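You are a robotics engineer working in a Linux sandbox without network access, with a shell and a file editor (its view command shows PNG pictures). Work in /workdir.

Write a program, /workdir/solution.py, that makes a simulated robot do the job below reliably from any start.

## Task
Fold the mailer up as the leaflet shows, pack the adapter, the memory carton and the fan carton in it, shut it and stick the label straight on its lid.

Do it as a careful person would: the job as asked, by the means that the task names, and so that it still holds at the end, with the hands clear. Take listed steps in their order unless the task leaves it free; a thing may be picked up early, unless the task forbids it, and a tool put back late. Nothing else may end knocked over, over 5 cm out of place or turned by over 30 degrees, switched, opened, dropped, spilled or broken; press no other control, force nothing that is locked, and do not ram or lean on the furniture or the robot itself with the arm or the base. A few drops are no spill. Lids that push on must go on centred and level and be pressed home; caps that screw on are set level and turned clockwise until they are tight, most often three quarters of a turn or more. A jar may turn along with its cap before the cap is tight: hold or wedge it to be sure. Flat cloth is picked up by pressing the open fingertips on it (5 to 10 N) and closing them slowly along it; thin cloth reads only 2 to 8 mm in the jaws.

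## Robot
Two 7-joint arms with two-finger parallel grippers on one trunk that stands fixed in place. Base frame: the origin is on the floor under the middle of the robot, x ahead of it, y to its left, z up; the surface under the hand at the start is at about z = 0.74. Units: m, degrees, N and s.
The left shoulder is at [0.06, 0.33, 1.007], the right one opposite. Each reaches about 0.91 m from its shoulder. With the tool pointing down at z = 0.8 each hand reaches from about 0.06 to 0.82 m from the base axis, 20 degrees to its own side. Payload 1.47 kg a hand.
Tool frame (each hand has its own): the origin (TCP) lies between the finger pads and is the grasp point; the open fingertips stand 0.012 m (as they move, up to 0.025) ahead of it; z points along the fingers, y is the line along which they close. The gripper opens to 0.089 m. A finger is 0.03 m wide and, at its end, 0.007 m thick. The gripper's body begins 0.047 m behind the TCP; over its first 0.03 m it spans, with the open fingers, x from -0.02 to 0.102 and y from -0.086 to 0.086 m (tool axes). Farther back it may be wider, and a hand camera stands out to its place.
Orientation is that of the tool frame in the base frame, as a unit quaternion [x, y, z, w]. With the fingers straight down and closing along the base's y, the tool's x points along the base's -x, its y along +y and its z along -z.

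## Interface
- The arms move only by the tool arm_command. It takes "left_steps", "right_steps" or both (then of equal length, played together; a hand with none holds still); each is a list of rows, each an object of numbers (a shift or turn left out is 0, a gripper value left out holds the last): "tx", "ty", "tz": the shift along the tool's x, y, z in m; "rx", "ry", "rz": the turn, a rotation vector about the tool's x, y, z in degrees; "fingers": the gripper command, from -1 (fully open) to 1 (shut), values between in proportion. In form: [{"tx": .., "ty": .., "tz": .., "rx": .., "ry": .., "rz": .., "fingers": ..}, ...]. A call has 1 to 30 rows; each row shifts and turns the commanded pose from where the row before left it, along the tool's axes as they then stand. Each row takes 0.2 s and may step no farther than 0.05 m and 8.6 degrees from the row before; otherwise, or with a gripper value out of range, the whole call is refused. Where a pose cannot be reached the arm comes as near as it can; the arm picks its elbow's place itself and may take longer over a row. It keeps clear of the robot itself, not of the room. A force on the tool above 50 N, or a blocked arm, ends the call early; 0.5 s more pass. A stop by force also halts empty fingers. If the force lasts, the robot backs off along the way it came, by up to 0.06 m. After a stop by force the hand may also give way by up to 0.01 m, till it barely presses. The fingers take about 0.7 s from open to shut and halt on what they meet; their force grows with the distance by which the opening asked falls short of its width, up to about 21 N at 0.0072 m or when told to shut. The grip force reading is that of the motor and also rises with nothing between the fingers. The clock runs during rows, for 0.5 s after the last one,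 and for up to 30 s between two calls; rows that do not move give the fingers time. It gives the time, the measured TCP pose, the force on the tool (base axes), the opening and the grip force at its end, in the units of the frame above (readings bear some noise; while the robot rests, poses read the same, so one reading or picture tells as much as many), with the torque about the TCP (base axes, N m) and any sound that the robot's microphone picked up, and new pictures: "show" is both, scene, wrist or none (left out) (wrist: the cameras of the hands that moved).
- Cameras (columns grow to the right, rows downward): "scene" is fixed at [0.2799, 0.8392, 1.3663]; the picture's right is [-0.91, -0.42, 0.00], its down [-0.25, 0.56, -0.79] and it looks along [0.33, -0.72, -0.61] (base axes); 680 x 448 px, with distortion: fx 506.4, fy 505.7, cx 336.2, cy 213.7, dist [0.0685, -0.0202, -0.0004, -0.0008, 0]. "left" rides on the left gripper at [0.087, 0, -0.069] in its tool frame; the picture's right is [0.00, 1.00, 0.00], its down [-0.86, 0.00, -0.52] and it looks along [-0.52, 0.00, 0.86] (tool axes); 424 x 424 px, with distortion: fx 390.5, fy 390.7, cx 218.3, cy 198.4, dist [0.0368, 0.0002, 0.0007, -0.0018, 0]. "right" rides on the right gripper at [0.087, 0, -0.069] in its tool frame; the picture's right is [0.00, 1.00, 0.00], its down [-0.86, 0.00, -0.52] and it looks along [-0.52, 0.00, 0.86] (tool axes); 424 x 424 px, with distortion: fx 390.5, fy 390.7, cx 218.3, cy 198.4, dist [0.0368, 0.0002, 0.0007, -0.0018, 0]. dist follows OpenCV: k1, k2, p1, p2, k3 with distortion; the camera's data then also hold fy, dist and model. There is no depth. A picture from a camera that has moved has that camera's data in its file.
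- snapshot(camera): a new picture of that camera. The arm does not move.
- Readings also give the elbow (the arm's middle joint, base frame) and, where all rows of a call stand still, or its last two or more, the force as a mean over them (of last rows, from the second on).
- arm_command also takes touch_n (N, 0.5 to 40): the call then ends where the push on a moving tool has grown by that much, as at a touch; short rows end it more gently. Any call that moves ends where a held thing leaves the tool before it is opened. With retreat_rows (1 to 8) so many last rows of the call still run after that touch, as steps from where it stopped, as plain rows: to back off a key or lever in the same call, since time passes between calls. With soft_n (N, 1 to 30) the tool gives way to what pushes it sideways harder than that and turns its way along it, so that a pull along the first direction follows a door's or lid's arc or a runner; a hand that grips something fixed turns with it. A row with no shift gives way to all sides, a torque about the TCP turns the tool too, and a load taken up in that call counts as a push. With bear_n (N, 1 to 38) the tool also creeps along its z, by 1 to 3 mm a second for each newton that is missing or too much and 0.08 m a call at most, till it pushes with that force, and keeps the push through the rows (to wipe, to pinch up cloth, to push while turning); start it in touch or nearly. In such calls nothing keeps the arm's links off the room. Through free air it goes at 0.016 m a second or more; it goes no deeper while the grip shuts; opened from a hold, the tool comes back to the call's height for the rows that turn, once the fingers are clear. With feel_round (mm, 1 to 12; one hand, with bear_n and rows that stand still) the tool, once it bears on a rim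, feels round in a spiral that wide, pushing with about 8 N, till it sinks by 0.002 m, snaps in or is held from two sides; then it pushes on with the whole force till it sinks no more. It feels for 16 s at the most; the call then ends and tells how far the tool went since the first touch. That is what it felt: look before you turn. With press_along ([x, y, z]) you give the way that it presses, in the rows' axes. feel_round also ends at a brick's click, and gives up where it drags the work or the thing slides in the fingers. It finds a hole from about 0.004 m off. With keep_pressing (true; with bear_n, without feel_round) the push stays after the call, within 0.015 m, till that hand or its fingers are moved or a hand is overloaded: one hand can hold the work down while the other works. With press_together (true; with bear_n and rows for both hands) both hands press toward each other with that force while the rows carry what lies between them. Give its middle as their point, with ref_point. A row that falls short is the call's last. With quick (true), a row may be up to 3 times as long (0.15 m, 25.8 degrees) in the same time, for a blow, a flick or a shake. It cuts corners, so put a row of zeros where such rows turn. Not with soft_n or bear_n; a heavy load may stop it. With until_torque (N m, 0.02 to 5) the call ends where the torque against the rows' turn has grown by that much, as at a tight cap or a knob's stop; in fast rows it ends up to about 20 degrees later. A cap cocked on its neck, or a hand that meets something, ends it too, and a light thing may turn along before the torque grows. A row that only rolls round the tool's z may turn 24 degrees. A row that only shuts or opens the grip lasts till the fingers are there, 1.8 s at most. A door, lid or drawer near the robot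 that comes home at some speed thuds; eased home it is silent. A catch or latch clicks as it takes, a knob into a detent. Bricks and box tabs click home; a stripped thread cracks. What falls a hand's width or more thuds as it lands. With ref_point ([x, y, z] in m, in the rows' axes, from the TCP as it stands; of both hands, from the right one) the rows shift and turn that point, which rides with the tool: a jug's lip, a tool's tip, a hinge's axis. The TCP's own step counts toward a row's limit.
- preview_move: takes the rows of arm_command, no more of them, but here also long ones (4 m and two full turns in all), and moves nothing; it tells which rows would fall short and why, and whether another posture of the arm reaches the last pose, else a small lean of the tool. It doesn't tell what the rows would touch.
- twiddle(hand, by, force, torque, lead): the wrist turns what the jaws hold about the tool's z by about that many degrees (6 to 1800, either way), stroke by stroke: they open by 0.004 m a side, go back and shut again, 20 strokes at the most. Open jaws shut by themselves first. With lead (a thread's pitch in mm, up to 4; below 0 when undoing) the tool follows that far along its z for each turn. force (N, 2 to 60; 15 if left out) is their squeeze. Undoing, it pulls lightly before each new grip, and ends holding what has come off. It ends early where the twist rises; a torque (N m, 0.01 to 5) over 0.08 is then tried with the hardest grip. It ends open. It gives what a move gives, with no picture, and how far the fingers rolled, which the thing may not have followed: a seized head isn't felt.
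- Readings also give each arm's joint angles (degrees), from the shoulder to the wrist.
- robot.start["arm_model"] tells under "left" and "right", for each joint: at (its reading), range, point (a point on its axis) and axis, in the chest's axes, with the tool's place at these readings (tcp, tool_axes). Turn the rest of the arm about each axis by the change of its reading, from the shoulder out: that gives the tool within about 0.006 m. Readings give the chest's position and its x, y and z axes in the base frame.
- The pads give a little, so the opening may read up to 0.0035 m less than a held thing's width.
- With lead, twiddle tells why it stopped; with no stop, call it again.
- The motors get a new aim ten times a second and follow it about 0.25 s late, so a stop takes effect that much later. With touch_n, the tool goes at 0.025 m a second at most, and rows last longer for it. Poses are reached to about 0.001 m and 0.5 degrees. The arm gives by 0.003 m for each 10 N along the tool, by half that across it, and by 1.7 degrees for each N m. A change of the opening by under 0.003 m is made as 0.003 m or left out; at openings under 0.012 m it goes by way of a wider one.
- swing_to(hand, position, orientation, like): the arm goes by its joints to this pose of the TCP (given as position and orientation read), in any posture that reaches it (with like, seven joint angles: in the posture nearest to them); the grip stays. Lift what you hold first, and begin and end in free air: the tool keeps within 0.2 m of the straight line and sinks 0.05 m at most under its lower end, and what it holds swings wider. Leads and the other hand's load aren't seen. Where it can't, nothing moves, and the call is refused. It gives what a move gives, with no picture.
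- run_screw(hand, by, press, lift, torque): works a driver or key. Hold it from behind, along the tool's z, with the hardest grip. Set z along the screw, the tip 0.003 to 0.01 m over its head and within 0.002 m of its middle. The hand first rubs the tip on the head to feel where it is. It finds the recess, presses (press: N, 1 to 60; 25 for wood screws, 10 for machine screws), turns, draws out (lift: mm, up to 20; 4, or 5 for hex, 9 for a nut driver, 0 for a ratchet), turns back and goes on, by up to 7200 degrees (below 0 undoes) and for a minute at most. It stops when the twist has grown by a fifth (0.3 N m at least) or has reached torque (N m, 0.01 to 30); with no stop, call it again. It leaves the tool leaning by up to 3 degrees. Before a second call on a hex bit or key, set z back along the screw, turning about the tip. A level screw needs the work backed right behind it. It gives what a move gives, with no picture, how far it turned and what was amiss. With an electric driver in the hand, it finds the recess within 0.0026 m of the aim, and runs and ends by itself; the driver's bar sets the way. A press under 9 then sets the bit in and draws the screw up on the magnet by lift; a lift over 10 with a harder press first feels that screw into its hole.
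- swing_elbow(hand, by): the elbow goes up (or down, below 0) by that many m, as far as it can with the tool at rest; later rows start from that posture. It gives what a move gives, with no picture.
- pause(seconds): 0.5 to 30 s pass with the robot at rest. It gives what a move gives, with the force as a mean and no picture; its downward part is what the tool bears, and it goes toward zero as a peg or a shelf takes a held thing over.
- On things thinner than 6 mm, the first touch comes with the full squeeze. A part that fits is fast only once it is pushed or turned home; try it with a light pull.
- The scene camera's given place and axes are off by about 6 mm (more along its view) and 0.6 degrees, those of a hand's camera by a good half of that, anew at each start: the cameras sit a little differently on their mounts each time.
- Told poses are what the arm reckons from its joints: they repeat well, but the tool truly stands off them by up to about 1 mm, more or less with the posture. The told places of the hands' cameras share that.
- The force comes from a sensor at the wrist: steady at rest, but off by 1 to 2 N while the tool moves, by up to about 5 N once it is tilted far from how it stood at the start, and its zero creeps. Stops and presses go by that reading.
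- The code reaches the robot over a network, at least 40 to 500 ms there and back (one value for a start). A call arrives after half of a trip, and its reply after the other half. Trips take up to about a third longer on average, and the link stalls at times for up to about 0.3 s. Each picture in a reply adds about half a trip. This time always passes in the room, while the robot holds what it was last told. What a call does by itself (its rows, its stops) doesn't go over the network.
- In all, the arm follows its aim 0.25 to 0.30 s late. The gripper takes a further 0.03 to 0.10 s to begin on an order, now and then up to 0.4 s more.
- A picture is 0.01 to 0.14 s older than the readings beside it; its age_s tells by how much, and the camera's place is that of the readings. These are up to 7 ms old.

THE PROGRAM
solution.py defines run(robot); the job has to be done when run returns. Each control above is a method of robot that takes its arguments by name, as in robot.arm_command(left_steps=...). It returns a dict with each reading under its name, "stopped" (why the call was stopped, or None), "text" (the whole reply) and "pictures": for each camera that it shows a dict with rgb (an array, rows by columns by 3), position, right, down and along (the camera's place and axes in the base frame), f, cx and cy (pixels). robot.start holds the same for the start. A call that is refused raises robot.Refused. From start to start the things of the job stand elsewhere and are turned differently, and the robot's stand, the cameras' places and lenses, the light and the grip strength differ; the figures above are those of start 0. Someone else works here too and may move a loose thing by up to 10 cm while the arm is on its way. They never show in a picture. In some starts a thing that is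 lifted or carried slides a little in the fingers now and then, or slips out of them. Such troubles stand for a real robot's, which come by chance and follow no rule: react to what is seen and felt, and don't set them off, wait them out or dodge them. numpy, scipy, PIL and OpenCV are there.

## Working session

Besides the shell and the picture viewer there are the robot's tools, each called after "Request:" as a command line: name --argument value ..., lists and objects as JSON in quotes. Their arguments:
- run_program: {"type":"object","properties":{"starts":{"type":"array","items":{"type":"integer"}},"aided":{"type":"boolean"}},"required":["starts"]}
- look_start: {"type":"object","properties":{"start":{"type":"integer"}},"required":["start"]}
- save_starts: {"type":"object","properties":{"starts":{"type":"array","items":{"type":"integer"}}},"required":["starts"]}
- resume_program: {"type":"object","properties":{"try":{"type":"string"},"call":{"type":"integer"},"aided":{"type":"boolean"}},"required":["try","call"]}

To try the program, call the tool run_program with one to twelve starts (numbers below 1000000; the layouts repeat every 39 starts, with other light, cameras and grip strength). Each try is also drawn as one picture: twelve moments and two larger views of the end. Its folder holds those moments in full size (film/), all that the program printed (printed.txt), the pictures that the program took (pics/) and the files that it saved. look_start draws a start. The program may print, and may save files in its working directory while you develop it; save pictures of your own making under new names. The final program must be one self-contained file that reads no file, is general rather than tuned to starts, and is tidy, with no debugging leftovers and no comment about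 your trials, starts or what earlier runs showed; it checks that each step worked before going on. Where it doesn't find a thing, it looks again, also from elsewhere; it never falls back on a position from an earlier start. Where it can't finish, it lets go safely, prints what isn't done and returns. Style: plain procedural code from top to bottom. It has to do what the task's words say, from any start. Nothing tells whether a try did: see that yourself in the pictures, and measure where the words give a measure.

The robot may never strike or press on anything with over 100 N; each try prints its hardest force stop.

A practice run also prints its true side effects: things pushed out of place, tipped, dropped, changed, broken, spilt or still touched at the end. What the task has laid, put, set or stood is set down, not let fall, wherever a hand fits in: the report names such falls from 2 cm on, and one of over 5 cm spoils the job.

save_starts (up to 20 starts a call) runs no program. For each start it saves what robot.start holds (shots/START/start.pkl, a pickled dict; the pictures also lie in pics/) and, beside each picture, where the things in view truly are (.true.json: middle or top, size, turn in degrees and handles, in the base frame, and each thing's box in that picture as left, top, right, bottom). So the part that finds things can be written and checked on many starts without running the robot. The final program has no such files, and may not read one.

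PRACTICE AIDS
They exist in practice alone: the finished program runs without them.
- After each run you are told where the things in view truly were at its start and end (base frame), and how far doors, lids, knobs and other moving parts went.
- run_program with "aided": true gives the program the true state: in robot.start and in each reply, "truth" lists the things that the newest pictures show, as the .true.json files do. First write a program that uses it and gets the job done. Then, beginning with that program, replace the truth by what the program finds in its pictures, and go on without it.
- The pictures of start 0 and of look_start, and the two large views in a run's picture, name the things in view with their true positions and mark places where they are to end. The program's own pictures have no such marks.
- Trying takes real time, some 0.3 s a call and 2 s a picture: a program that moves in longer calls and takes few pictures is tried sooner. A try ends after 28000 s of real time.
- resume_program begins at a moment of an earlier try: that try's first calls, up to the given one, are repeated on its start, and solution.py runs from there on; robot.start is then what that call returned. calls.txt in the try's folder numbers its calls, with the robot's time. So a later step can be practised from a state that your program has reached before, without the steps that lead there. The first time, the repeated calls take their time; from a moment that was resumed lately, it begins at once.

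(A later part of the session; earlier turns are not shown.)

Request:
run_program --starts '[198,199,207,208,211,212,218,221,223,227,232,233]'

```text
start 198: the program ran to its end; ended at 1119 s after 662 calls; force stops 0; side effects: none; picture: runs/115_start198/film.png
truly, at the start (base frame, m): mailer middle [0.541, -0.109, 0.741], turned -98.0 degrees; adapter middle [0.889, 0.161, 0.758], turned -111.0 degrees; mailer inside top [0.545, -0.11, 0.743], turned -98.0 degrees; memory carton middle [0.818, 0.189, 0.754], turned -111.0 degrees; fan carton middle [0.743, 0.217, 0.755], turned -111.0 degrees; label middle [0.658, -0.451, 0.815], turned -110.0 degrees; mailer right front ear middle [0.436, -0.211, 0.741], turned to -0.0 degrees (shut 90.0, open 0.0); mailer right wall top middle [0.517, -0.267, 0.741], turned to 0.0 degrees (shut 90.0, open 0.0); mailer right outer wall middle [0.523, -0.233, 0.741], turned to -0.0 degrees (shut 90.0, open 0.0); mailer right inner wall middle [0.512, -0.301, 0.741], turned to 0.0 degrees (shut 90.0, open 0.0); mailer right back ear middle [0.612, -0.237, 0.741], turned to 0.0 degrees (shut 90.0, open 0.0); mailer front wall middle [0.452, -0.096, 0.741], turned to 0.0 degrees (shut 90.0, open 0.0); mailer left front ear middle [0.47, 0.019, 0.741], turned to -0.0 degrees (shut 90.0, open 0.0); mailer left inner wall middle [0.57, 0.083, 0.741], turned to 0.0 degrees (shut 90.0, open 0.0); mailer left wall top middle [0.565, 0.049, 0.741], turned to 0.0 degrees (shut 90.0, open 0.0); mailer back wall middle [0.631, -0.123, 0.741], turned to -0.0 degrees (shut 90.0, open 0.0)
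truly, at the end (base frame, m): label middle [0.542, -0.006, 0.804], turned -89.0 degrees; mailer right wall top middle [0.543, -0.076, 0.804], turned to 93.1 degrees (shut 90.0, open 0.0); mailer left wall top middle [0.541, 0.104, 0.805], turned to 90.0 degrees (shut 90.0, open 0.0); mailer right outer wall middle [0.543, -0.08, 0.773], turned to 89.6 degrees (shut 90.0, open 0.0); mailer right lid wing middle [0.544, -0.066, 0.779], turned to 95.5 degrees (shut 90.0, open 0.0); mailer right inner wall middle [0.543, -0.073, 0.773], turned to 86.2 degrees (shut 90.0, open 0.0); mailer left outer wall middle [0.541, 0.107, 0.773], turned to 89.6 degrees (shut 90.0, open 0.0); mailer left lid wing middle [0.542, 0.094, 0.779], turned to 93.3 degrees (shut 90.0, open 0.0); mailer lid middle [0.543, 0.014, 0.802], turned to 91.5 degrees (shut 90.0, open 0.0); mailer front wall middle [0.483, 0.013, 0.773], turned to 89.4 degrees (shut 90.0, open 0.0); mailer tuck flap middle [0.486, 0.013, 0.772], turned to 88.1 degrees (shut 90.0, open 0.0); mailer back wall middle [0.601, 0.014, 0.773], turned to 90.8 degrees (shut 90.0, open 0.0); label feeder middle [0.692, -0.464, 0.777], turned -110.0 degrees
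truly, parts that move: mailer right front ear turns from 90 (shut) to 0 (open) degrees: -0 at the start, -1.5 to 157.1 on the way, 89.5 at the end; mailer right wall top turns from 90 (shut) to 0 (open) degrees: 0 at the start, 0 to 99.5 on the way, 93.1 at the end; mailer right outer wall turns from 90 (shut) to 0 (open) degrees: -0 at the start, -0 to 90.4 on the way, 89.6 at the end; mailer right inner wall turns from 90 (shut) to 0 (open) degrees: 0 at the start, 0 to 109.7 on the way, 86.2 at the end; mailer right back ear turns from 90 (shut) to 0 (open) degrees: 0 at the start, -52.4 to 159.3 on the way, 89.5 at the end; mailer front wall turns from 90 (shut) to 0 (open) degrees: 0 at the start, 0 to 125.2 on the way, 89.4 at the end; mailer left front ear turns from 90 (shut) to 0 (open) degrees: -0 at the start, -1.5 to 156.4 on the way, 89.5 at the end; mailer left inner wall turns from 90 (shut) to 0 (open) degrees: 0 at the start, 0 to 108.9 on the way, 89.3 at the end
The mailer is folded, packed, shut and labelled.

start 199: the program ran to its end; ended at 1100 s after 648 calls; force stops 0; side effects: none; picture: runs/115_start199/film.png
truly, at the start (base frame, m): mailer middle [0.44, 0.251, 0.741], turned -107.0 degrees; adapter middle [0.477, 0.554, 0.758], turned -69.0 degrees; mailer inside top [0.444, 0.25, 0.743], turned -107.0 degrees; memory carton middle [0.406, 0.528, 0.754], turned -69.0 degrees; fan carton middle [0.33, 0.499, 0.755], turned -69.0 degrees; label middle [0.504, -0.14, 0.815], turned -74.0 degrees; mailer right inner wall middle [0.383, 0.066, 0.741], turned to 0.0 degrees (shut 90.0, open 0.0); mailer right back ear middle [0.491, 0.114, 0.741], turned to 0.0 degrees (shut 90.0, open 0.0); mailer right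 wall top middle [0.393, 0.099, 0.741], turned to 0.0 degrees (shut 90.0, open 0.0); label feeder middle [0.54, -0.13, 0.777], turned -74.0 degrees; mailer right outer wall middle [0.403, 0.132, 0.741], turned to -0.0 degrees (shut 90.0, open 0.0); mailer right lid wing middle [0.581, 0.098, 0.741], turned to 0.0 degrees (shut 90.0, open 0.0); mailer right front ear middle [0.32, 0.166, 0.741], turned to -0.0 degrees (shut 90.0, open 0.0); mailer back wall middle [0.526, 0.225, 0.741], turned to -0.0 degrees (shut 90.0, open 0.0); mailer lid middle [0.611, 0.199, 0.741], turned to -0.0 degrees (shut 90.0, open 0.0); grey work tray middle [0.4, 0.525, 0.744], turned -69.0 degrees
truly, at the end (base frame, m): label middle [0.51, 0.095, 0.804], turned -88.0 degrees; label feeder middle [0.54, -0.13, 0.777], turned -74.0 degrees; mailer right wall top middle [0.511, 0.026, 0.805], turned to 88.4 degrees (shut 90.0, open 0.0); mailer left wall top middle [0.505, 0.207, 0.805], turned to 89.9 degrees (shut 90.0, open 0.0); mailer right outer wall middle [0.511, 0.023, 0.773], turned to 89.6 degrees (shut 90.0, open 0.0); mailer right lid wing middle [0.512, 0.036, 0.779], turned to 93.9 degrees (shut 90.0, open 0.0); mailer right inner wall middle [0.511, 0.03, 0.774], turned to 90.9 degrees (shut 90.0, open 0.0); mailer left lid wing middle [0.506, 0.197, 0.779], turned to 92.8 degrees (shut 90.0, open 0.0); mailer left outer wall middle [0.505, 0.21, 0.773], turned to 89.6 degrees (shut 90.0, open 0.0); mailer left inner wall middle [0.505, 0.203, 0.774], turned to 89.4 degrees (shut 90.0, open 0.0); mailer lid middle [0.509, 0.117, 0.802], turned to 91.5 degrees (shut 90.0, open 0.0); mailer front wall middle [0.449, 0.114, 0.773], turned to 89.4 degrees (shut 90.0, open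 0.0); mailer tuck flap middle [0.452, 0.115, 0.772], turned to 88.1 degrees (shut 90.0, open 0.0); mailer back wall middle [0.566, 0.119, 0.773], turned to 90.8 degrees (shut 90.0, open 0.0); yellow plug middle [0.529, -0.365, 0.746], turned 10.0 degrees; grey work tray middle [0.401, 0.525, 0.744], turned -70.0 degrees
truly, parts that move: mailer right inner wall turns from 90 (shut) to 0 (open) degrees: 0 at the start, 0 to 110 on the way, 90.9 at the end; mailer right back ear turns from 90 (shut) to 0 (open) degrees: 0 at the start, -72.9 to 157.9 on the way, 89.5 at the end; mailer right wall top turns from 90 (shut) to 0 (open) degrees: 0 at the start, -0.1 to 99.5 on the way, 88.4 at the end; mailer right outer wall turns from 90 (shut) to 0 (open) degrees: -0 at the start, -0.6 to 90.4 on the way, 89.6 at the end; mailer right lid wing turns from 90 (shut) to 0 (open) degrees: 0 at the start, 0 to 163.8 on the way, 93.9 at the end; mailer right front ear turns from 90 (shut) to 0 (open) degrees: -0 at the start, -1.5 to 156.5 on the way, 89.5 at the end; mailer back wall turns from 90 (shut) to 0 (open) degrees: -0 at the start, -0 to 160.9 on the way, 90.8 at the end; mailer lid turns from 90 (shut) to 0 (open) degrees: -0 at the start, -1.5 to 91.5 on the way, 91.5 at the end
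The mailer is folded, packed, shut and labelled.

start 207: the program ran to its end; ended at 1198 s after 673 calls; force stops 0; side effects: none; picture: runs/115_start207/film.png
truly, at the start (base frame, m): mailer middle [0.489, 0.167, 0.741], turned -54.0 degrees; adapter middle [0.631, 0.551, 0.758], turned -91.0 degrees; mailer inside top [0.492, 0.169, 0.743], turned -54.0 degrees; memory carton middle [0.555, 0.553, 0.754], turned -91.0 degrees; fan carton middle [0.474, 0.555, 0.755], turned -91.0 degrees; label middle [0.715, -0.039, 0.815], turned -93.0 degrees; mailer right front ear middle [0.485, 0.021, 0.741], turned to -0.0 degrees (shut 90.0, open 0.0); mailer front wall middle [0.416, 0.114, 0.741], turned to 0.0 degrees (shut 90.0, open 0.0); mailer right outer wall middle [0.562, 0.066, 0.741], turned to -0.0 degrees (shut 90.0, open 0.0); mailer right wall top middle [0.583, 0.038, 0.741], turned to 0.0 degrees (shut 90.0, open 0.0); mailer right inner wall middle [0.603, 0.01, 0.741], turned to 0.0 degrees (shut 90.0, open 0.0); mailer right back ear middle [0.629, 0.126, 0.741], turned to 0.0 degrees (shut 90.0, open 0.0); mailer left front ear middle [0.348, 0.208, 0.741], turned to -0.0 degrees (shut 90.0, open 0.0); mailer back wall middle [0.562, 0.22, 0.741], turned to -0.0 degrees (shut 90.0, open 0.0); mailer left outer wall middle [0.415, 0.268, 0.741], turned to -0.0 degrees (shut 90.0, open 0.0); label feeder middle [0.752, -0.041, 0.777], turned -93.0 degrees
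truly, at the end (base frame, m): label middle [0.53, 0.029, 0.804], turned -91.0 degrees; mailer right wall top middle [0.53, -0.044, 0.804], turned to 92.2 degrees (shut 90.0, open 0.0); mailer left wall top middle [0.532, 0.137, 0.805], turned to 84.1 degrees (shut 90.0, open 0.0); mailer right outer wall middle [0.53, -0.047, 0.773], turned to 89.6 degrees (shut 90.0, open 0.0); mailer right lid wing middle [0.531, -0.034, 0.779], turned to 94.6 degrees (shut 90.0, open 0.0); mailer right inner wall middle [0.53, -0.04, 0.773], turned to 87.1 degrees (shut 90.0, open 0.0); mailer left lid wing middle [0.533, 0.128, 0.779], turned to 91.6 degrees (shut 90.0, open 0.0); mailer left outer wall middle [0.532, 0.14, 0.773], turned to 89.6 degrees (shut 90.0, open 0.0); mailer left inner wall middle [0.532, 0.133, 0.774], turned to 95.2 degrees (shut 90.0, open 0.0); mailer lid middle [0.532, 0.047, 0.802], turned to 91.5 degrees (shut 90.0, open 0.0); blue plug middle [0.563, -0.356, 0.744], turned 14.0 degrees; mailer front wall middle [0.472, 0.047, 0.773], turned to 89.4 degrees (shut 90.0, open 0.0); mailer tuck flap middle [0.475, 0.047, 0.772], turned to 88.1 degrees (shut 90.0, open 0.0); red plug middle [0.609, -0.344, 0.745], turned 14.0 degrees; yellow plug middle [0.654, -0.331, 0.746], turned 14.0 degrees; mailer back wall middle [0.589, 0.046, 0.773], turned to 90.8 degrees (shut 90.0, open 0.0)
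truly, parts that move: mailer right front ear turns from 90 (shut) to 0 (open) degrees: -0 at the start, -1.4 to 156.8 on the way, 89.5 at the end; mailer front wall turns from 90 (shut) to 0 (open) degrees: 0 at the start, 0 to 125.1 on the way, 89.4 at the end; mailer right outer wall turns from 90 (shut) to 0 (open) degrees: -0 at the start, -0 to 90.4 on the way, 89.6 at the end; mailer right wall top turns from 90 (shut) to 0 (open) degrees: 0 at the start, -0.1 to 99.2 on the way, 92.2 at the end; mailer right inner wall turns from 90 (shut) to 0 (open) degrees: 0 at the start, 0 to 110.8 on the way, 87.1 at the end; mailer right back ear turns from 90 (shut) to 0 (open) degrees: 0 at the start, -71.7 to 160.8 on the way, 89.5 at the end; mailer left front ear turns from 90 (shut) to 0 (open) degrees: -0 at the start, -1.5 to 156 on the way, 89.5 at the end; mailer back wall turns from 90 (shut) to 0 (open) degrees: -0 at the start, -0 to 160.6 on the way, 90.8 at the end
The mailer is folded, packed, shut and labelled.

start 208: the program ran to its end; ended at 1174 s after 711 calls; force stops 0; side effects: none; picture: runs/115_start208/film.png
truly, at the start (base frame, m): mailer middle [0.484, 0.035, 0.741], turned -42.0 degrees; adapter middle [0.383, 0.374, 0.758], turned 113.0 degrees; mailer inside top [0.487, 0.038, 0.743], turned -42.0 degrees; memory carton middle [0.453, 0.404, 0.754], turned 113.0 degrees; fan carton middle [0.528, 0.435, 0.755], turned 113.0 degrees; label middle [0.647, -0.245, 0.815], turned -58.0 degrees; mailer front wall middle [0.424, -0.032, 0.741], turned to 0.0 degrees (shut 90.0, open 0.0); mailer right front ear middle [0.511, -0.109, 0.741], turned to -0.0 degrees (shut 90.0, open 0.0); mailer right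 outer wall middle [0.577, -0.049, 0.741], turned to -0.0 degrees (shut 90.0, open 0.0); mailer left front ear middle [0.338, 0.047, 0.741], turned to -0.0 degrees (shut 90.0, open 0.0); mailer back wall middle [0.545, 0.102, 0.741], turned to -0.0 degrees (shut 90.0, open 0.0); mailer right wall top middle [0.603, -0.072, 0.741], turned to 0.0 degrees (shut 90.0, open 0.0); mailer left outer wall middle [0.391, 0.119, 0.741], turned to -0.0 degrees (shut 90.0, open 0.0); mailer right back ear middle [0.63, 0.023, 0.741], turned to 0.0 degrees (shut 90.0, open 0.0); mailer right inner wall middle [0.628, -0.095, 0.741], turned to 0.0 degrees (shut 90.0, open 0.0); mailer left wall top middle [0.366, 0.142, 0.741], turned to 0.0 degrees (shut 90.0, open 0.0)
truly, at the end (base frame, m): label middle [0.516, 0.002, 0.804], turned -89.0 degrees; mailer right wall top middle [0.519, -0.066, 0.805], turned to 87.9 degrees (shut 90.0, open 0.0); mailer left wall top middle [0.516, 0.115, 0.804], turned to 92.6 degrees (shut 90.0, open 0.0); mailer right outer wall middle [0.519, -0.069, 0.773], turned to 89.6 degrees (shut 90.0, open 0.0); mailer right lid wing middle [0.52, -0.056, 0.779], turned to 94.5 degrees (shut 90.0, open 0.0); mailer right inner wall middle [0.519, -0.062, 0.774], turned to 91.4 degrees (shut 90.0, open 0.0); mailer left outer wall middle [0.516, 0.118, 0.773], turned to 89.6 degrees (shut 90.0, open 0.0); mailer left lid wing middle [0.517, 0.105, 0.779], turned to 94.6 degrees (shut 90.0, open 0.0); mailer left inner wall middle [0.516, 0.111, 0.773], turned to 86.8 degrees (shut 90.0, open 0.0); label feeder middle [0.679, -0.225, 0.777], turned -58.0 degrees; mailer lid middle [0.518, 0.024, 0.802], turned to 91.5 degrees (shut 90.0, open 0.0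); mailer front wall middle [0.458, 0.023, 0.773], turned to 89.4 degrees (shut 90.0, open 0.0); mailer tuck flap middle [0.461, 0.023, 0.772], turned to 88.1 degrees (shut 90.0, open 0.0); grey work tray middle [0.459, 0.406, 0.744], turned 113.0 degrees; mailer back wall middle [0.576, 0.025, 0.773], turned to 90.8 degrees (shut 90.0, open 0.0); red plug middle [0.556, -0.489, 0.745], turned 13.0 degrees
truly, parts that move: mailer front wall turns from 90 (shut) to 0 (open) degrees: 0 at the start, 0 to 125.3 on the way, 89.4 at the end; mailer right front ear turns from 90 (shut) to 0 (open) degrees: -0 at the start, -1.5 to 156.3 on the way, 89.5 at the end; mailer right outer wall turns from 90 (shut) to 0 (open) degrees: -0 at the start, -0.7 to 90.4 on the way, 89.6 at the end; mailer left front ear turns from 90 (shut) to 0 (open) degrees: -0 at the start, -1.4 to 156.7 on the way, 89.5 at the end; mailer back wall turns from 90 (shut) to 0 (open) degrees: -0 at the start, -0 to 160.8 on the way, 90.8 at the end; mailer right wall top turns from 90 (shut) to 0 (open) degrees: 0 at the start, -0.1 to 99.5 on the way, 87.9 at the end; mailer left outer wall turns from 90 (shut) to 0 (open) degrees: -0 at the start, -0 to 90.4 on the way, 89.6 at the end; mailer right back ear turns from 90 (shut) to 0 (open) degrees: 0 at the start, -72.6 to 158.5 on the way, 89.5 at the end
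The mailer is folded, packed, shut and labelled.

start 211: the program ran to its end; ended at 1237 s after 669 calls; force stops 0; side effects: none; picture: runs/115_start211/film.png
truly, at the start (base frame, m): mailer middle [0.572, -0.24, 0.741], turned -107.0 degrees; adapter middle [0.826, 0.079, 0.758], turned -102.0 degrees; mailer inside top [0.575, -0.241, 0.743], turned -107.0 degrees; memory carton middle [0.752, 0.095, 0.754], turned -102.0 degrees; fan carton middle [0.673, 0.113, 0.755], turned -102.0 degrees; label middle [0.601, -0.535, 0.815], turned -81.0 degrees; mailer right front ear middle [0.452, -0.324, 0.741], turned to -0.0 degrees (shut 90.0, open 0.0); mailer front wall middle [0.485, -0.213, 0.741], turned to 0.0 degrees (shut 90.0, open 0.0); mailer right outer wall middle [0.534, -0.359, 0.741], turned to -0.0 degrees (shut 90.0, open 0.0); mailer right wall top middle [0.524, -0.392, 0.741], turned to 0.0 degrees (shut 90.0, open 0.0); mailer right inner wall middle [0.514, -0.425, 0.741], turned to 0.0 degrees (shut 90.0, open 0.0); mailer right back ear middle [0.622, -0.377, 0.741], turned to 0.0 degrees (shut 90.0, open 0.0); mailer left front ear middle [0.521, -0.102, 0.741], turned to -0.0 degrees (shut 90.0, open 0.0); mailer back wall middle [0.658, -0.267, 0.741], turned to -0.0 degrees (shut 90.0, open 0.0); mailer left inner wall middle [0.629, -0.054, 0.741], turned to 0.0 degrees (shut 90.0, open 0.0); mailer left outer wall middle [0.609, -0.12, 0.741], turned to -0.0 degrees (shut 90.0, open 0.0)
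truly, at the end (base frame, m): label middle [0.587, -0.109, 0.804], turned -94.0 degrees; mailer right wall top middle [0.583, -0.178, 0.805], turned to 88.2 degrees (shut 90.0, open 0.0); mailer left wall top middle [0.593, 0.002, 0.805], turned to 87.2 degrees (shut 90.0, open 0.0); mailer right outer wall middle [0.583, -0.182, 0.773], turned to 89.6 degrees (shut 90.0, open 0.0); mailer right lid wing middle [0.585, -0.168, 0.779], turned to 94.2 degrees (shut 90.0, open 0.0); mailer right inner wall middle [0.583, -0.174, 0.774], turned to 91.1 degrees (shut 90.0, open 0.0); mailer left outer wall middle [0.593, 0.005, 0.773], turned to 89.6 degrees (shut 90.0, open 0.0); mailer left lid wing middle [0.593, -0.008, 0.779], turned to 94.3 degrees (shut 90.0, open 0.0); mailer lid middle [0.589, -0.088, 0.802], turned to 91.5 degrees (shut 90.0, open 0.0); label feeder middle [0.638, -0.529, 0.777], turned -81.0 degrees; mailer front wall middle [0.529, -0.085, 0.773], turned to 89.4 degrees (shut 90.0, open 0.0); mailer tuck flap middle [0.532, -0.085, 0.772], turned to 88.1 degrees (shut 90.0, open 0.0); mailer back wall middle [0.646, -0.091, 0.773], turned to 90.9 degrees (shut 90.0, open 0.0); grey work tray middle [0.746, 0.098, 0.744], turned -103.0 degrees
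truly, parts that move: mailer right front ear turns from 90 (shut) to 0 (open) degrees: -0 at the start, -1.5 to 155.1 on the way, 89.5 at the end; mailer front wall turns from 90 (shut) to 0 (open) degrees: 0 at the start, 0 to 125.1 on the way, 89.4 at the end; mailer right outer wall turns from 90 (shut) to 0 (open) degrees: -0 at the start, -0 to 90.4 on the way, 89.6 at the end; mailer right wall top turns from 90 (shut) to 0 (open) degrees: 0 at the start, 0 to 99.3 on the way, 88.2 at the end; mailer right inner wall turns from 90 (shut) to 0 (open) degrees: 0 at the start, 0 to 109.8 on the way, 91.1 at the end; mailer right back ear turns from 90 (shut) to 0 (open) degrees: 0 at the start, -68.7 to 160.9 on the way, 89.5 at the end; mailer left front ear turns from 90 (shut) to 0 (open) degrees: -0 at the start, -1.5 to 157.8 on the way, 89.5 at the end; mailer back wall turns from 90 (shut) to 0 (open) degrees: -0 at the start, -0 to 159.8 on the way, 90.9 at the end
The mailer is folded, packed, shut and labelled.

start 212: the program ran to its end; ended at 1265 s after 659 calls; force stops 0; side effects: none; picture: runs/115_start212/film.png
truly, at the start (base frame, m): mailer middle [0.497, 0.292, 0.741], turned -82.0 degrees; adapter middle [0.611, 0.668, 0.758], turned -67.0 degrees; mailer inside top [0.501, 0.292, 0.743], turned -82.0 degrees; memory carton middle [0.541, 0.639, 0.754], turned -67.0 degrees; fan carton middle [0.466, 0.607, 0.755], turned -67.0 degrees; label middle [0.735, -0.006, 0.815], turned -54.0 degrees; mailer right inner wall middle [0.524, 0.099, 0.741], turned to 0.0 degrees (shut 90.0, open 0.0); mailer right wall top middle [0.519, 0.133, 0.741], turned to 0.0 degrees (shut 90.0, open 0.0); mailer right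 front ear middle [0.425, 0.164, 0.741], turned to -0.0 degrees (shut 90.0, open 0.0); mailer right outer wall middle [0.514, 0.168, 0.741], turned to -0.0 degrees (shut 90.0, open 0.0); mailer right back ear middle [0.601, 0.189, 0.741], turned to 0.0 degrees (shut 90.0, open 0.0); mailer front wall middle [0.408, 0.279, 0.741], turned to 0.0 degrees (shut 90.0, open 0.0); mailer left wall top middle [0.475, 0.45, 0.741], turned to 0.0 degrees (shut 90.0, open 0.0); mailer left front ear middle [0.393, 0.394, 0.741], turned to -0.0 degrees (shut 90.0, open 0.0); mailer left inner wall middle [0.47, 0.484, 0.741], turned to 0.0 degrees (shut 90.0, open 0.0); mailer left outer wall middle [0.48, 0.416, 0.741], turned to -0.0 degrees (shut 90.0, open 0.0)
truly, at the end (base frame, m): label middle [0.56, 0.152, 0.804], turned -80.0 degrees; mailer right wall top middle [0.572, 0.086, 0.805], turned to 86.3 degrees (shut 90.0, open 0.0); mailer left wall top middle [0.539, 0.263, 0.804], turned to 92.9 degrees (shut 90.0, open 0.0); mailer right outer wall middle [0.573, 0.082, 0.773], turned to 89.6 degrees (shut 90.0, open 0.0); mailer right lid wing middle [0.571, 0.096, 0.779], turned to 94.7 degrees (shut 90.0, open 0.0); mailer right inner wall middle [0.571, 0.089, 0.774], turned to 93.0 degrees (shut 90.0, open 0.0); mailer left lid wing middle [0.541, 0.254, 0.779], turned to 91.3 degrees (shut 90.0, open 0.0); mailer left outer wall middle [0.538, 0.266, 0.773], turned to 89.6 degrees (shut 90.0, open 0.0); mailer lid middle [0.556, 0.174, 0.802], turned to 91.4 degrees (shut 90.0, open 0.0); mailer front wall middle [0.497, 0.163, 0.773], turned to 89.4 degrees (shut 90.0, open 0.0); mailer tuck flap middle [0.5, 0.164, 0.772], turned to 88.1 degrees (shut 90.0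, open 0.0); label feeder middle [0.765, 0.016, 0.777], turned -54.0 degrees; mailer back wall middle [0.613, 0.185, 0.773], turned to 90.9 degrees (shut 90.0, open 0.0); blue plug middle [0.74, -0.293, 0.744], turned 30.0 degrees; grey work tray middle [0.535, 0.636, 0.744], turned -67.0 degrees; red plug middle [0.78, -0.269, 0.745], turned 30.0 degrees
truly, parts that move: mailer right inner wall turns from 90 (shut) to 0 (open) degrees: 0 at the start, 0 to 110.5 on the way, 93 at the end; mailer right wall top turns from 90 (shut) to 0 (open) degrees: 0 at the start, -0.1 to 99.2 on the way, 86.3 at the end; mailer right front ear turns from 90 (shut) to 0 (open) degrees: -0 at the start, -1.5 to 155.9 on the way, 89.5 at the end; mailer right outer wall turns from 90 (shut) to 0 (open) degrees: -0 at the start, -0.7 to 90.4 on the way, 89.6 at the end; mailer right back ear turns from 90 (shut) to 0 (open) degrees: 0 at the start, -73.9 to 159.7 on the way, 89.5 at the end; mailer front wall turns from 90 (shut) to 0 (open) degrees: 0 at the start, 0 to 125 on the way, 89.4 at the end; mailer left wall top turns from 90 (shut) to 0 (open) degrees: 0 at the start, 0 to 99.3 on the way, 92.9 at the end; mailer left front ear turns from 90 (shut) to 0 (open) degrees: -0 at the start, -1.4 to 157.8 on the way, 89.5 at the end
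The mailer is folded, packed, shut and labelled.

start 218: the program ran to its end; ended at 1070 s after 630 calls; force stops 0; side effects: none; picture: runs/115_start218/film.png
truly, at the start (base frame, m): mailer middle [0.484, 0.03, 0.741], turned -81.0 degrees; adapter middle [0.491, 0.343, 0.758], turned 115.0 degrees; mailer inside top [0.488, 0.031, 0.743], turned -81.0 degrees; memory carton middle [0.56, 0.375, 0.754], turned 115.0 degrees; fan carton middle [0.634, 0.409, 0.755], turned 115.0 degrees; label middle [0.697, -0.238, 0.815], turned -58.0 degrees; mailer right outer wall middle [0.505, -0.093, 0.741], turned to -0.0 degrees (shut 90.0, open 0.0); mailer right wall top middle [0.51, -0.127, 0.741], turned to 0.0 degrees (shut 90.0, open 0.0); mailer right front ear middle [0.415, -0.099, 0.741], turned to -0.0 degrees (shut 90.0, open 0.0); mailer right back ear middle [0.591, -0.07, 0.741], turned to 0.0 degrees (shut 90.0, open 0.0); mailer right inner wall middle [0.516, -0.161, 0.741], turned to 0.0 degrees (shut 90.0, open 0.0); mailer front wall middle [0.395, 0.016, 0.741], turned to -0.0 degrees (shut 90.0, open 0.0); mailer back wall middle [0.574, 0.045, 0.741], turned to -0.0 degrees (shut 90.0, open 0.0); mailer right lid wing middle [0.679, -0.044, 0.741], turned to 0.0 degrees (shut 90.0, open 0.0); mailer lid middle [0.661, 0.06, 0.741], turned to -0.0 degrees (shut 90.0, open 0.0); mailer left inner wall middle [0.453, 0.222, 0.741], turned to 0.0 degrees (shut 90.0, open 0.0)
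truly, at the end (base frame, m): label middle [0.514, 0.002, 0.804], turned -90.0 degrees; mailer right wall top middle [0.516, -0.069, 0.804], turned to 90.8 degrees (shut 90.0, open 0.0); mailer left wall top middle [0.515, 0.111, 0.805], turned to 88.6 degrees (shut 90.0, open 0.0); mailer right outer wall middle [0.517, -0.073, 0.773], turned to 89.6 degrees (shut 90.0, open 0.0); mailer right lid wing middle [0.517, -0.06, 0.779], turned to 94.1 degrees (shut 90.0, open 0.0); mailer right inner wall middle [0.516, -0.066, 0.773], turned to 88.5 degrees (shut 90.0, open 0.0); mailer left lid wing middle [0.516, 0.102, 0.779], turned to 91.9 degrees (shut 90.0, open 0.0); mailer left outer wall middle [0.515, 0.114, 0.773], turned to 89.6 degrees (shut 90.0, open 0.0); mailer left inner wall middle [0.515, 0.107, 0.774], turned to 90.8 degrees (shut 90.0, open 0.0); mailer lid middle [0.516, 0.021, 0.802], turned to 91.5 degrees (shut 90.0, open 0.0); mailer front wall middle [0.456, 0.02, 0.773], turned to 89.4 degrees (shut 90.0, open 0.0); mailer tuck flap middle [0.46, 0.02, 0.772], turned to 88.1 degrees (shut 90.0, open 0.0); grey work tray middle [0.565, 0.377, 0.744], turned 115.0 degrees; label feeder middle [0.729, -0.218, 0.777], turned -59.0 degrees; mailer back wall middle [0.574, 0.021, 0.773], turned to 90.8 degrees (shut 90.0, open 0.0)
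truly, parts that move: mailer right outer wall turns from 90 (shut) to 0 (open) degrees: -0 at the start, -0 to 90.4 on the way, 89.6 at the end; mailer right wall top turns from 90 (shut) to 0 (open) degrees: 0 at the start, -0.1 to 99.4 on the way, 90.8 at the end; mailer right front ear turns from 90 (shut) to 0 (open) degrees: -0 at the start, -1.5 to 156.2 on the way, 89.5 at the end; mailer right back ear turns from 90 (shut) to 0 (open) degrees: 0 at the start, -70.1 to 159.9 on the way, 89.5 at the end; mailer right inner wall turns from 90 (shut) to 0 (open) degrees: 0 at the start, 0 to 110.3 on the way, 88.5 at the end; mailer front wall turns from 90 (shut) to 0 (open) degrees: -0 at the start, -0 to 125.1 on the way, 89.4 at the end; mailer back wall turns from 90 (shut) to 0 (open) degrees: -0 at the start, -0 to 160.2 on the way, 90.8 at the end; mailer right lid wing turns from 90 (shut) to 0 (open) degrees: 0 at the start, 0 to 164 on the way, 94.1 at the end
The mailer is folded, packed, shut and labelled.

start 221: the program ran to its end; ended at 1090 s after 651 calls; force stops 0; side effects: none; picture: runs/115_start221/film.png
truly, at the start (base frame, m): mailer middle [0.474, -0.084, 0.741], turned -105.0 degrees; adapter middle [0.531, 0.288, 0.758], turned 66.0 degrees; mailer inside top [0.478, -0.085, 0.743], turned -105.0 degrees; memory carton middle [0.601, 0.258, 0.754], turned 66.0 degrees; fan carton middle [0.675, 0.226, 0.755], turned 66.0 degrees; label middle [0.574, -0.378, 0.815], turned -82.0 degrees; mailer right outer wall middle [0.442, -0.205, 0.741], turned to -0.0 degrees (shut 90.0, open 0.0); mailer front wall middle [0.387, -0.061, 0.741], turned to -0.0 degrees (shut 90.0, open 0.0); mailer right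 front ear middle [0.358, -0.174, 0.741], turned to -0.0 degrees (shut 90.0, open 0.0); mailer right wall top middle [0.433, -0.239, 0.741], turned to 0.0 degrees (shut 90.0, open 0.0); mailer back wall middle [0.562, -0.107, 0.741], turned to -0.0 degrees (shut 90.0, open 0.0); mailer right back ear middle [0.531, -0.219, 0.741], turned to 0.0 degrees (shut 90.0, open 0.0); mailer right inner wall middle [0.425, -0.272, 0.741], turned to 0.0 degrees (shut 90.0, open 0.0); mailer left outer wall middle [0.506, 0.037, 0.741], turned to -0.0 degrees (shut 90.0, open 0.0); mailer left front ear middle [0.417, 0.051, 0.741], turned to -0.0 degrees (shut 90.0, open 0.0); mailer left inner wall middle [0.523, 0.104, 0.741], turned to 0.0 degrees (shut 90.0, open 0.0)
truly, at the end (base frame, m): label middle [0.514, 0.002, 0.804], turned -90.0 degrees; mailer right wall top middle [0.515, -0.068, 0.805], turned to 85.5 degrees (shut 90.0, open 0.0); mailer left wall top middle [0.514, 0.112, 0.805], turned to 86.1 degrees (shut 90.0, open 0.0); mailer right outer wall middle [0.515, -0.072, 0.773], turned to 89.6 degrees (shut 90.0, open 0.0); mailer right lid wing middle [0.516, -0.058, 0.779], turned to 94.9 degrees (shut 90.0, open 0.0); mailer right inner wall middle [0.515, -0.064, 0.774], turned to 93.8 degrees (shut 90.0, open 0.0); mailer left outer wall middle [0.514, 0.116, 0.773], turned to 89.6 degrees (shut 90.0, open 0.0); mailer left lid wing middle [0.515, 0.103, 0.779], turned to 93.3 degrees (shut 90.0, open 0.0); mailer left inner wall middle [0.514, 0.108, 0.774], turned to 93.2 degrees (shut 90.0, open 0.0); mailer lid middle [0.515, 0.022, 0.802], turned to 91.5 degrees (shut 90.0, open 0.0); label feeder middle [0.611, -0.373, 0.777], turned -82.0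 degrees; grey work tray middle [0.606, 0.256, 0.744], turned 66.0 degrees; mailer front wall middle [0.455, 0.022, 0.773], turned to 89.4 degrees (shut 90.0, open 0.0); mailer tuck flap middle [0.458, 0.022, 0.772], turned to 88.1 degrees (shut 90.0, open 0.0); mailer back wall middle [0.573, 0.022, 0.773], turned to 90.8 degrees (shut 90.0, open 0.0)
truly, parts that move: mailer right outer wall turns from 90 (shut) to 0 (open) degrees: -0 at the start, -0.6 to 90.4 on the way, 89.6 at the end; mailer front wall turns from 90 (shut) to 0 (open) degrees: -0 at the start, -0 to 125.2 on the way, 89.4 at the end; mailer right front ear turns from 90 (shut) to 0 (open) degrees: -0 at the start, -1.5 to 156.1 on the way, 89.5 at the end; mailer right wall top turns from 90 (shut) to 0 (open) degrees: 0 at the start, 0 to 99.5 on the way, 85.5 at the end; mailer back wall turns from 90 (shut) to 0 (open) degrees: -0 at the start, -0 to 160.6 on the way, 90.8 at the end; mailer right back ear turns from 90 (shut) to 0 (open) degrees: 0 at the start, -71.9 to 157.1 on the way, 89.5 at the end; mailer right inner wall turns from 90 (shut) to 0 (open) degrees: 0 at the start, 0 to 109.2 on the way, 93.8 at the end; mailer left outer wall turns from 90 (shut) to 0 (open) degrees: -0 at the start, -0 to 90.4 on the way, 89.6 at the end
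The mailer is folded, packed, shut and labelled.

start 223: the program ran to its end; ended at 740 s after 472 calls; force stops 0; side effects: none; picture: runs/115_start223/film.png
truly, at the start (base frame, m): mailer middle [0.434, -0.17, 0.741], turned -115.0 degrees; adapter middle [0.666, 0.116, 0.758], turned -115.0 degrees; mailer inside top [0.437, -0.172, 0.743], turned -115.0 degrees; memory carton middle [0.597, 0.148, 0.754], turned -115.0 degrees; fan carton middle [0.524, 0.182, 0.755], turned -115.0 degrees; label middle [0.432, -0.432, 0.815], turned -139.0 degrees; grey work tray middle [0.592, 0.15, 0.744], turned -115.0 degrees; mailer left inner wall middle [0.516, 0.006, 0.741], turned to 0.0 degrees (shut 90.0, open 0.0); mailer left wall top middle [0.502, -0.025, 0.741], turned to 0.0 degrees (shut 90.0, open 0.0); mailer right outer wall middle [0.381, -0.283, 0.741], turned to -0.0 degrees (shut 90.0, open 0.0); mailer right wall top middle [0.366, -0.315, 0.741], turned to 0.0 degrees (shut 90.0, open 0.0); mailer right front ear middle [0.304, -0.237, 0.741], turned to -0.0 degrees (shut 90.0, open 0.0); mailer right back ear middle [0.465, -0.313, 0.741], turned to 0.0 degrees (shut 90.0, open 0.0); mailer right inner wall middle [0.351, -0.346, 0.741], turned to 0.0 degrees (shut 90.0, open 0.0); mailer front wall middle [0.352, -0.132, 0.741], turned to 0.0 degrees (shut 90.0, open 0.0); mailer back wall middle [0.516, -0.209, 0.741], turned to -0.0 degrees (shut 90.0, open 0.0)
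truly, at the end (base frame, m): mailer middle [0.496, -0.062, 0.741], turned -89.0 degrees; adapter middle [0.496, -0.013, 0.755], turned -179.0 degrees; mailer inside top [0.5, -0.062, 0.743], turned -89.0 degrees; memory carton middle [0.597, 0.148, 0.754], turned -115.0 degrees; fan carton middle [0.524, 0.182, 0.755], turned -115.0 degrees; label middle [0.432, -0.432, 0.815], turned -139.0 degrees; mailer left lid wing middle [0.552, 0.045, 0.863], turned to -1.2 degrees (shut 90.0, open 0.0); mailer right lid wing middle [0.556, -0.166, 0.863], turned to 0.6 degrees (shut 90.0, open 0.0); mailer tuck flap middle [0.554, -0.061, 0.947], turned to 0.9 degrees (shut 90.0, open 0.0); mailer left wall top middle [0.494, 0.028, 0.805], turned to 85.0 degrees (shut 90.0, open 0.0); mailer right wall top middle [0.498, -0.152, 0.805], turned to 88.9 degrees (shut 90.0, open 0.0); mailer lid middle [0.554, -0.061, 0.862], turned to -0.5 degrees (shut 90.0, open 0.0); mailer left outer wall middle [0.494, 0.031, 0.773], turned to 89.6 degrees (shut 90.0, open 0.0); mailer left front ear middle [0.461, 0.027, 0.772], turned to 89.5 degrees (shut 90.0, open 0.0); mailer left inner wall middle [0.494, 0.024, 0.774], turned to 94.3 degrees (shut 90.0, open 0.0); mailer left back ear middle [0.526, 0.029, 0.771], turned to 89.5 degrees (shut 90.0, open 0.0)
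truly, parts that move: mailer left inner wall turns from 90 (shut) to 0 (open) degrees: 0 at the start, 0 to 109.9 on the way, 94.3 at the end; mailer left wall top turns from 90 (shut) to 0 (open) degrees: 0 at the start, -0.1 to 99.6 on the way, 85 at the end; mailer right outer wall turns from 90 (shut) to 0 (open) degrees: -0 at the start, -0.2 to 90.4 on the way, 89.6 at the end; mailer right wall top turns from 90 (shut) to 0 (open) degrees: 0 at the start, 0 to 99.5 on the way, 88.9 at the end; mailer right front ear turns from 90 (shut) to 0 (open) degrees: -0 at the start, -1.5 to 155.7 on the way, 89.5 at the end; mailer right back ear turns from 90 (shut) to 0 (open) degrees: 0 at the start, -68.7 to 157.8 on the way, 89.5 at the end; mailer right inner wall turns from 90 (shut) to 0 (open) degrees: 0 at the start, 0 to 109.4 on the way, 90.4 at the end; mailer front wall turns from 90 (shut) to 0 (open) degrees: 0 at the start, 0 to 124.9 on the way, 89.9 at the end
Stopped: the fingers did not get round the memory carton. Not done: pack the memory carton; pack the fan carton; shut the lid; stick the label on.

start 227: the program ran to its end; ended at 1256 s after 653 calls; force stops 0; side effects: none; picture: runs/115_start227/film.png
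truly, at the start (base frame, m): mailer middle [0.598, 0.13, 0.741], turned -71.0 degrees; adapter middle [0.558, 0.432, 0.758], turned 86.0 degrees; mailer inside top [0.602, 0.132, 0.743], turned -71.0 degrees; memory carton middle [0.634, 0.427, 0.754], turned 86.0 degrees; fan carton middle [0.715, 0.421, 0.755], turned 86.0 degrees; label middle [0.697, -0.188, 0.815], turned -112.0 degrees; mailer left inner wall middle [0.536, 0.314, 0.741], turned to 0.0 degrees (shut 90.0, open 0.0); grey work tray middle [0.64, 0.426, 0.744], turned 86.0 degrees; mailer left wall top middle [0.547, 0.282, 0.741], turned to 0.0 degrees (shut 90.0, open 0.0); mailer left outer wall middle [0.558, 0.249, 0.741], turned to -0.0 degrees (shut 90.0, open 0.0); mailer left front ear middle [0.476, 0.212, 0.741], turned to -0.0 degrees (shut 90.0, open 0.0); mailer left back ear middle [0.645, 0.269, 0.741], turned to 0.0 degrees (shut 90.0, open 0.0); mailer right front ear middle [0.551, -0.008, 0.741], turned to -0.0 degrees (shut 90.0, open 0.0); mailer front wall middle [0.513, 0.101, 0.741], turned to 0.0 degrees (shut 90.0, open 0.0); mailer left lid wing middle [0.735, 0.288, 0.741], turned to 0.0 degrees (shut 90.0, open 0.0); mailer right outer wall middle [0.638, 0.012, 0.741], turned to -0.0 degrees (shut 90.0, open 0.0)
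truly, at the end (base frame, m): label middle [0.577, 0.029, 0.804], turned -88.0 degrees; mailer right wall top middle [0.579, -0.043, 0.805], turned to 85.9 degrees (shut 90.0, open 0.0); mailer left wall top middle [0.573, 0.137, 0.804], turned to 91.6 degrees (shut 90.0, open 0.0); mailer right outer wall middle [0.579, -0.047, 0.773], turned to 89.6 degrees (shut 90.0, open 0.0); mailer right lid wing middle [0.58, -0.033, 0.779], turned to 95.2 degrees (shut 90.0, open 0.0); mailer right inner wall middle [0.579, -0.039, 0.774], turned to 93.4 degrees (shut 90.0, open 0.0); mailer left lid wing middle [0.574, 0.128, 0.779], turned to 92.0 degrees (shut 90.0, open 0.0); mailer left outer wall middle [0.573, 0.14, 0.773], turned to 89.6 degrees (shut 90.0, open 0.0); label feeder middle [0.731, -0.201, 0.777], turned -112.0 degrees; mailer lid middle [0.577, 0.047, 0.802], turned to 91.5 degrees (shut 90.0, open 0.0); mailer front wall middle [0.517, 0.045, 0.773], turned to 89.4 degrees (shut 90.0, open 0.0); mailer tuck flap middle [0.52, 0.045, 0.772], turned to 88.1 degrees (shut 90.0, open 0.0); mailer back wall middle [0.634, 0.049, 0.773], turned to 90.8 degrees (shut 90.0, open 0.0); grey work tray middle [0.64, 0.426, 0.744], turned 86.0 degrees; blue plug middle [0.555, -0.455, 0.744], turned 4.0 degrees; red plug middle [0.602, -0.451, 0.745], turned 4.0 degrees
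truly, parts that move: mailer left inner wall turns from 90 (shut) to 0 (open) degrees: 0 at the start, 0 to 100.5 on the way, 87.7 at the end; mailer left wall top turns from 90 (shut) to 0 (open) degrees: 0 at the start, 0 to 99.3 on the way, 91.6 at the end; mailer left outer wall turns from 90 (shut) to 0 (open) degrees: -0 at the start, -0 to 90.4 on the way, 89.6 at the end; mailer left front ear turns from 90 (shut) to 0 (open) degrees: -0 at the start, -1.5 to 159.4 on the way, 89.5 at the end; mailer left back ear turns from 90 (shut) to 0 (open) degrees: 0 at the start, -68.2 to 154.6 on the way, 89.5 at the end; mailer right front ear turns from 90 (shut) to 0 (open) degrees: -0 at the start, -1.5 to 157 on the way, 89.5 at the end; mailer front wall turns from 90 (shut) to 0 (open) degrees: 0 at the start, 0 to 125.1 on the way, 89.4 at the end; mailer left lid wing turns from 90 (shut) to 0 (open) degrees: 0 at the start, -12.5 to 164.3 on the way, 92 at the end
The mailer is folded, packed, shut and labelled.

start 232: the program ran to its end; ended at 1173 s after 676 calls; force stops 0; side effects: none; picture: runs/115_start232/film.png
truly, at the start (base frame, m): mailer middle [0.521, -0.075, 0.741], turned -57.0 degrees; adapter middle [0.549, 0.273, 0.758], turned -97.0 degrees; mailer inside top [0.524, -0.073, 0.743], turned -57.0 degrees; memory carton middle [0.474, 0.282, 0.754], turned -97.0 degrees; fan carton middle [0.393, 0.293, 0.755], turned -97.0 degrees; label middle [0.671, -0.315, 0.815], turned -91.0 degrees; grey work tray middle [0.468, 0.283, 0.744], turned -97.0 degrees; mailer left inner wall middle [0.414, 0.087, 0.741], turned to 0.0 degrees (shut 90.0, open 0.0); mailer front wall middle [0.446, -0.125, 0.741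], turned to 0.0 degrees (shut 90.0, open 0.0); mailer left wall top middle [0.433, 0.058, 0.741], turned to 0.0 degrees (shut 90.0, open 0.0); mailer right front ear middle [0.51, -0.221, 0.741], turned to -0.0 degrees (shut 90.0, open 0.0); mailer left back ear middle [0.532, 0.071, 0.741], turned to 0.0 degrees (shut 90.0, open 0.0); mailer left outer wall middle [0.452, 0.029, 0.741], turned to -0.0 degrees (shut 90.0, open 0.0); mailer left lid wing middle [0.614, 0.112, 0.741], turned to 0.0 degrees (shut 90.0, open 0.0); mailer left front ear middle [0.383, -0.027, 0.741], turned to -0.0 degrees (shut 90.0, open 0.0); mailer right outer wall middle [0.59, -0.18, 0.741], turned to -0.0 degrees (shut 90.0, open 0.0)
truly, at the end (base frame, m): label middle [0.518, -0.002, 0.804], turned -87.0 degrees; mailer right wall top middle [0.521, -0.071, 0.805], turned to 85.7 degrees (shut 90.0, open 0.0); mailer left wall top middle [0.513, 0.11, 0.804], turned to 93.1 degrees (shut 90.0, open 0.0); mailer right outer wall middle [0.521, -0.074, 0.773], turned to 89.6 degrees (shut 90.0, open 0.0); mailer right lid wing middle [0.522, -0.061, 0.779], turned to 94.0 degrees (shut 90.0, open 0.0); mailer right inner wall middle [0.521, -0.067, 0.774], turned to 93.6 degrees (shut 90.0, open 0.0); mailer left outer wall middle [0.513, 0.113, 0.773], turned to 89.6 degrees (shut 90.0, open 0.0); mailer left lid wing middle [0.514, 0.1, 0.779], turned to 93.7 degrees (shut 90.0, open 0.0); grey work tray middle [0.468, 0.283, 0.744], turned -97.0 degrees; mailer lid middle [0.518, 0.02, 0.802], turned to 91.5 degrees (shut 90.0, open 0.0); mailer front wall middle [0.458, 0.017, 0.773], turned to 89.4 degrees (shut 90.0, open 0.0); mailer tuck flap middle [0.461, 0.017,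 0.772], turned to 88.1 degrees (shut 90.0, open 0.0); label feeder middle [0.708, -0.315, 0.777], turned -91.0 degrees; mailer back wall middle [0.576, 0.022, 0.773], turned to 90.8 degrees (shut 90.0, open 0.0)
truly, parts that move: mailer left inner wall turns from 90 (shut) to 0 (open) degrees: 0 at the start, 0 to 110.1 on the way, 86.3 at the end; mailer front wall turns from 90 (shut) to 0 (open) degrees: 0 at the start, 0 to 125.5 on the way, 89.4 at the end; mailer left wall top turns from 90 (shut) to 0 (open) degrees: 0 at the start, 0 to 99.5 on the way, 93.1 at the end; mailer right front ear turns from 90 (shut) to 0 (open) degrees: -0 at the start, -1.5 to 154.8 on the way, 89.5 at the end; mailer left back ear turns from 90 (shut) to 0 (open) degrees: 0 at the start, -69.8 to 153.8 on the way, 89.5 at the end; mailer left outer wall turns from 90 (shut) to 0 (open) degrees: -0 at the start, -0 to 90.4 on the way, 89.6 at the end; mailer left lid wing turns from 90 (shut) to 0 (open) degrees: 0 at the start, -17.4 to 166.5 on the way, 93.7 at the end; mailer left front ear turns from 90 (shut) to 0 (open) degrees: -0 at the start, -1.5 to 159.6 on the way, 89.5 at the end
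The mailer is folded, packed, shut and labelled.

start 233: the program ran to its end; ended at 1108 s after 631 calls; force stops 0; side effects: none; picture: runs/115_start233/film.png
truly, at the start (base frame, m): mailer middle [0.506, 0.101, 0.741], turned -84.0 degrees; adapter middle [0.771, 0.321, 0.758], turned -97.0 degrees; mailer inside top [0.51, 0.102, 0.743], turned -84.0 degrees; memory carton middle [0.695, 0.33, 0.754], turned -97.0 degrees; fan carton middle [0.615, 0.339, 0.755], turned -97.0 degrees; label middle [0.563, -0.314, 0.815], turned -62.0 degrees; mailer right inner wall middle [0.525, -0.092, 0.741], turned to 0.0 degrees (shut 90.0, open 0.0); mailer right wall top middle [0.522, -0.058, 0.741], turned to 0.0 degrees (shut 90.0, open 0.0); mailer right back ear middle [0.606, -0.005, 0.741], turned to 0.0 degrees (shut 90.0, open 0.0); mailer right outer wall middle [0.519, -0.023, 0.741], turned to -0.0 degrees (shut 90.0, open 0.0); mailer right lid wing middle [0.696, 0.014, 0.741], turned to 0.0 degrees (shut 90.0, open 0.0); label feeder middle [0.596, -0.296, 0.777], turned -62.0 degrees; mailer left inner wall middle [0.487, 0.295, 0.741], turned to 0.0 degrees (shut 90.0, open 0.0); mailer back wall middle [0.596, 0.11, 0.741], turned to -0.0 degrees (shut 90.0, open 0.0); mailer left wall top middle [0.491, 0.261, 0.741], turned to 0.0 degrees (shut 90.0, open 0.0); mailer left front ear middle [0.406, 0.208, 0.741], turned to -0.0 degrees (shut 90.0, open 0.0)
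truly, at the end (base frame, m): label middle [0.517, 0.0, 0.804], turned -88.0 degrees; mailer right wall top middle [0.523, -0.069, 0.805], turned to 84.3 degrees (shut 90.0, open 0.0); mailer left wall top middle [0.515, 0.111, 0.805], turned to 88.7 degrees (shut 90.0, open 0.0); label feeder middle [0.596, -0.296, 0.777], turned -62.0 degrees; mailer right outer wall middle [0.523, -0.073, 0.773], turned to 89.6 degrees (shut 90.0, open 0.0); mailer right lid wing middle [0.524, -0.06, 0.779], turned to 93.8 degrees (shut 90.0, open 0.0); mailer right inner wall middle [0.523, -0.066, 0.774], turned to 95.0 degrees (shut 90.0, open 0.0); mailer left outer wall middle [0.515, 0.114, 0.773], turned to 89.6 degrees (shut 90.0, open 0.0); mailer left lid wing middle [0.517, 0.101, 0.779], turned to 93.4 degrees (shut 90.0, open 0.0); mailer lid middle [0.52, 0.021, 0.802], turned to 91.4 degrees (shut 90.0, open 0.0); mailer front wall middle [0.46, 0.018, 0.773], turned to 89.4 degrees (shut 90.0, open 0.0); mailer tuck flap middle [0.463, 0.018, 0.772], turned to 88.1 degrees (shut 90.0, open 0.0); mailer back wall middle [0.578, 0.023, 0.773], turned to 90.9 degrees (shut 90.0, open 0.0); grey work tray middle [0.689, 0.331, 0.744], turned -97.0 degrees; yellow plug middle [0.495, -0.525, 0.746], turned -2.0 degrees; red plug middle [0.448, -0.526, 0.745], turned -2.0 degrees
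truly, parts that move: mailer right inner wall turns from 90 (shut) to 0 (open) degrees: 0 at the start, 0 to 109.7 on the way, 95 at the end; mailer right wall top turns from 90 (shut) to 0 (open) degrees: 0 at the start, -0.1 to 99.3 on the way, 84.3 at the end; mailer right back ear turns from 90 (shut) to 0 (open) degrees: 0 at the start, -72.5 to 159.5 on the way, 89.5 at the end; mailer right outer wall turns from 90 (shut) to 0 (open) degrees: -0 at the start, -0.5 to 90.4 on the way, 89.6 at the end; mailer right lid wing turns from 90 (shut) to 0 (open) degrees: 0 at the start, 0 to 163.4 on the way, 93.8 at the end; mailer left inner wall turns from 90 (shut) to 0 (open) degrees: 0 at the start, 0 to 109.8 on the way, 90.6 at the end; mailer back wall turns from 90 (shut) to 0 (open) degrees: -0 at the start, -0 to 160.7 on the way, 90.9 at the end; mailer left wall top turns from 90 (shut) to 0 (open) degrees: 0 at the start, 0 to 99.3 on the way, 88.7 at the end
The mailer is folded, packed, shut and labelled.
```

```bash
cd /workdir; cp solution.py final_115.py; tail -42 runs/115_start223/calls.txt | tr '\n' ';'; ls runs/115_start223/pics/*.png | tail -8; python3 - <<'E'
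import cv2,glob,numpy as np
f=sorted(glob.glob('/workdir/runs/115_start223/pics/*.png'))[-3:]
cv2.imwrite('/tmp/a.png',np.hstack([cv2.imread(x) for x in f]))
E
```

```text
431 689.2 s arm_command;432 689.3 s snapshot;433 690.7 s arm_command;434 693.0 s swing_to;435 694.6 s arm_command;436 694.7 s snapshot;437 694.9 s snapshot;438 696.2 s arm_command;439 697.5 s arm_command;440 698.4 s arm_command;441 699.4 s arm_command;442 701.2 s arm_command;443 703.6 s arm_command;444 706.5 s swing_to;445 707.3 s arm_command;446 708.1 s arm_command;447 708.1 s snapshot;448 709.0 s swing_to;449 709.8 s arm_command;450 710.6 s arm_command;451 710.6 s snapshot;452 715.1 s swing_to;453 715.8 s arm_command;454 716.6 s arm_command;455 716.7 s snapshot;456 722.1 s swing_to;457 723.5 s arm_command;458 724.3 s arm_command;459 724.3 s snapshot;460 725.8 s arm_command;461 725.8 s snapshot;462 727.4 s arm_command;463 729.8 s swing_to;464 732.2 s arm_command;465 732.3 s snapshot;466 732.5 s snapshot;467 733.8 s arm_command;468 735.1 s arm_command;469 736.1 s arm_command;470 737.1 s arm_command;471 738.1 s arm_command;472 740.4 s arm_command;runs/115_start223/pics/488_left.png
runs/115_start223/pics/498_left.png
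runs/115_start223/pics/502_right.png
runs/115_start223/pics/506_left.png
runs/115_start223/pics/511_left.png
runs/115_start223/pics/513_left.png
runs/115_start223/pics/517_right.png
runs/115_start223/pics/518_left.png
```

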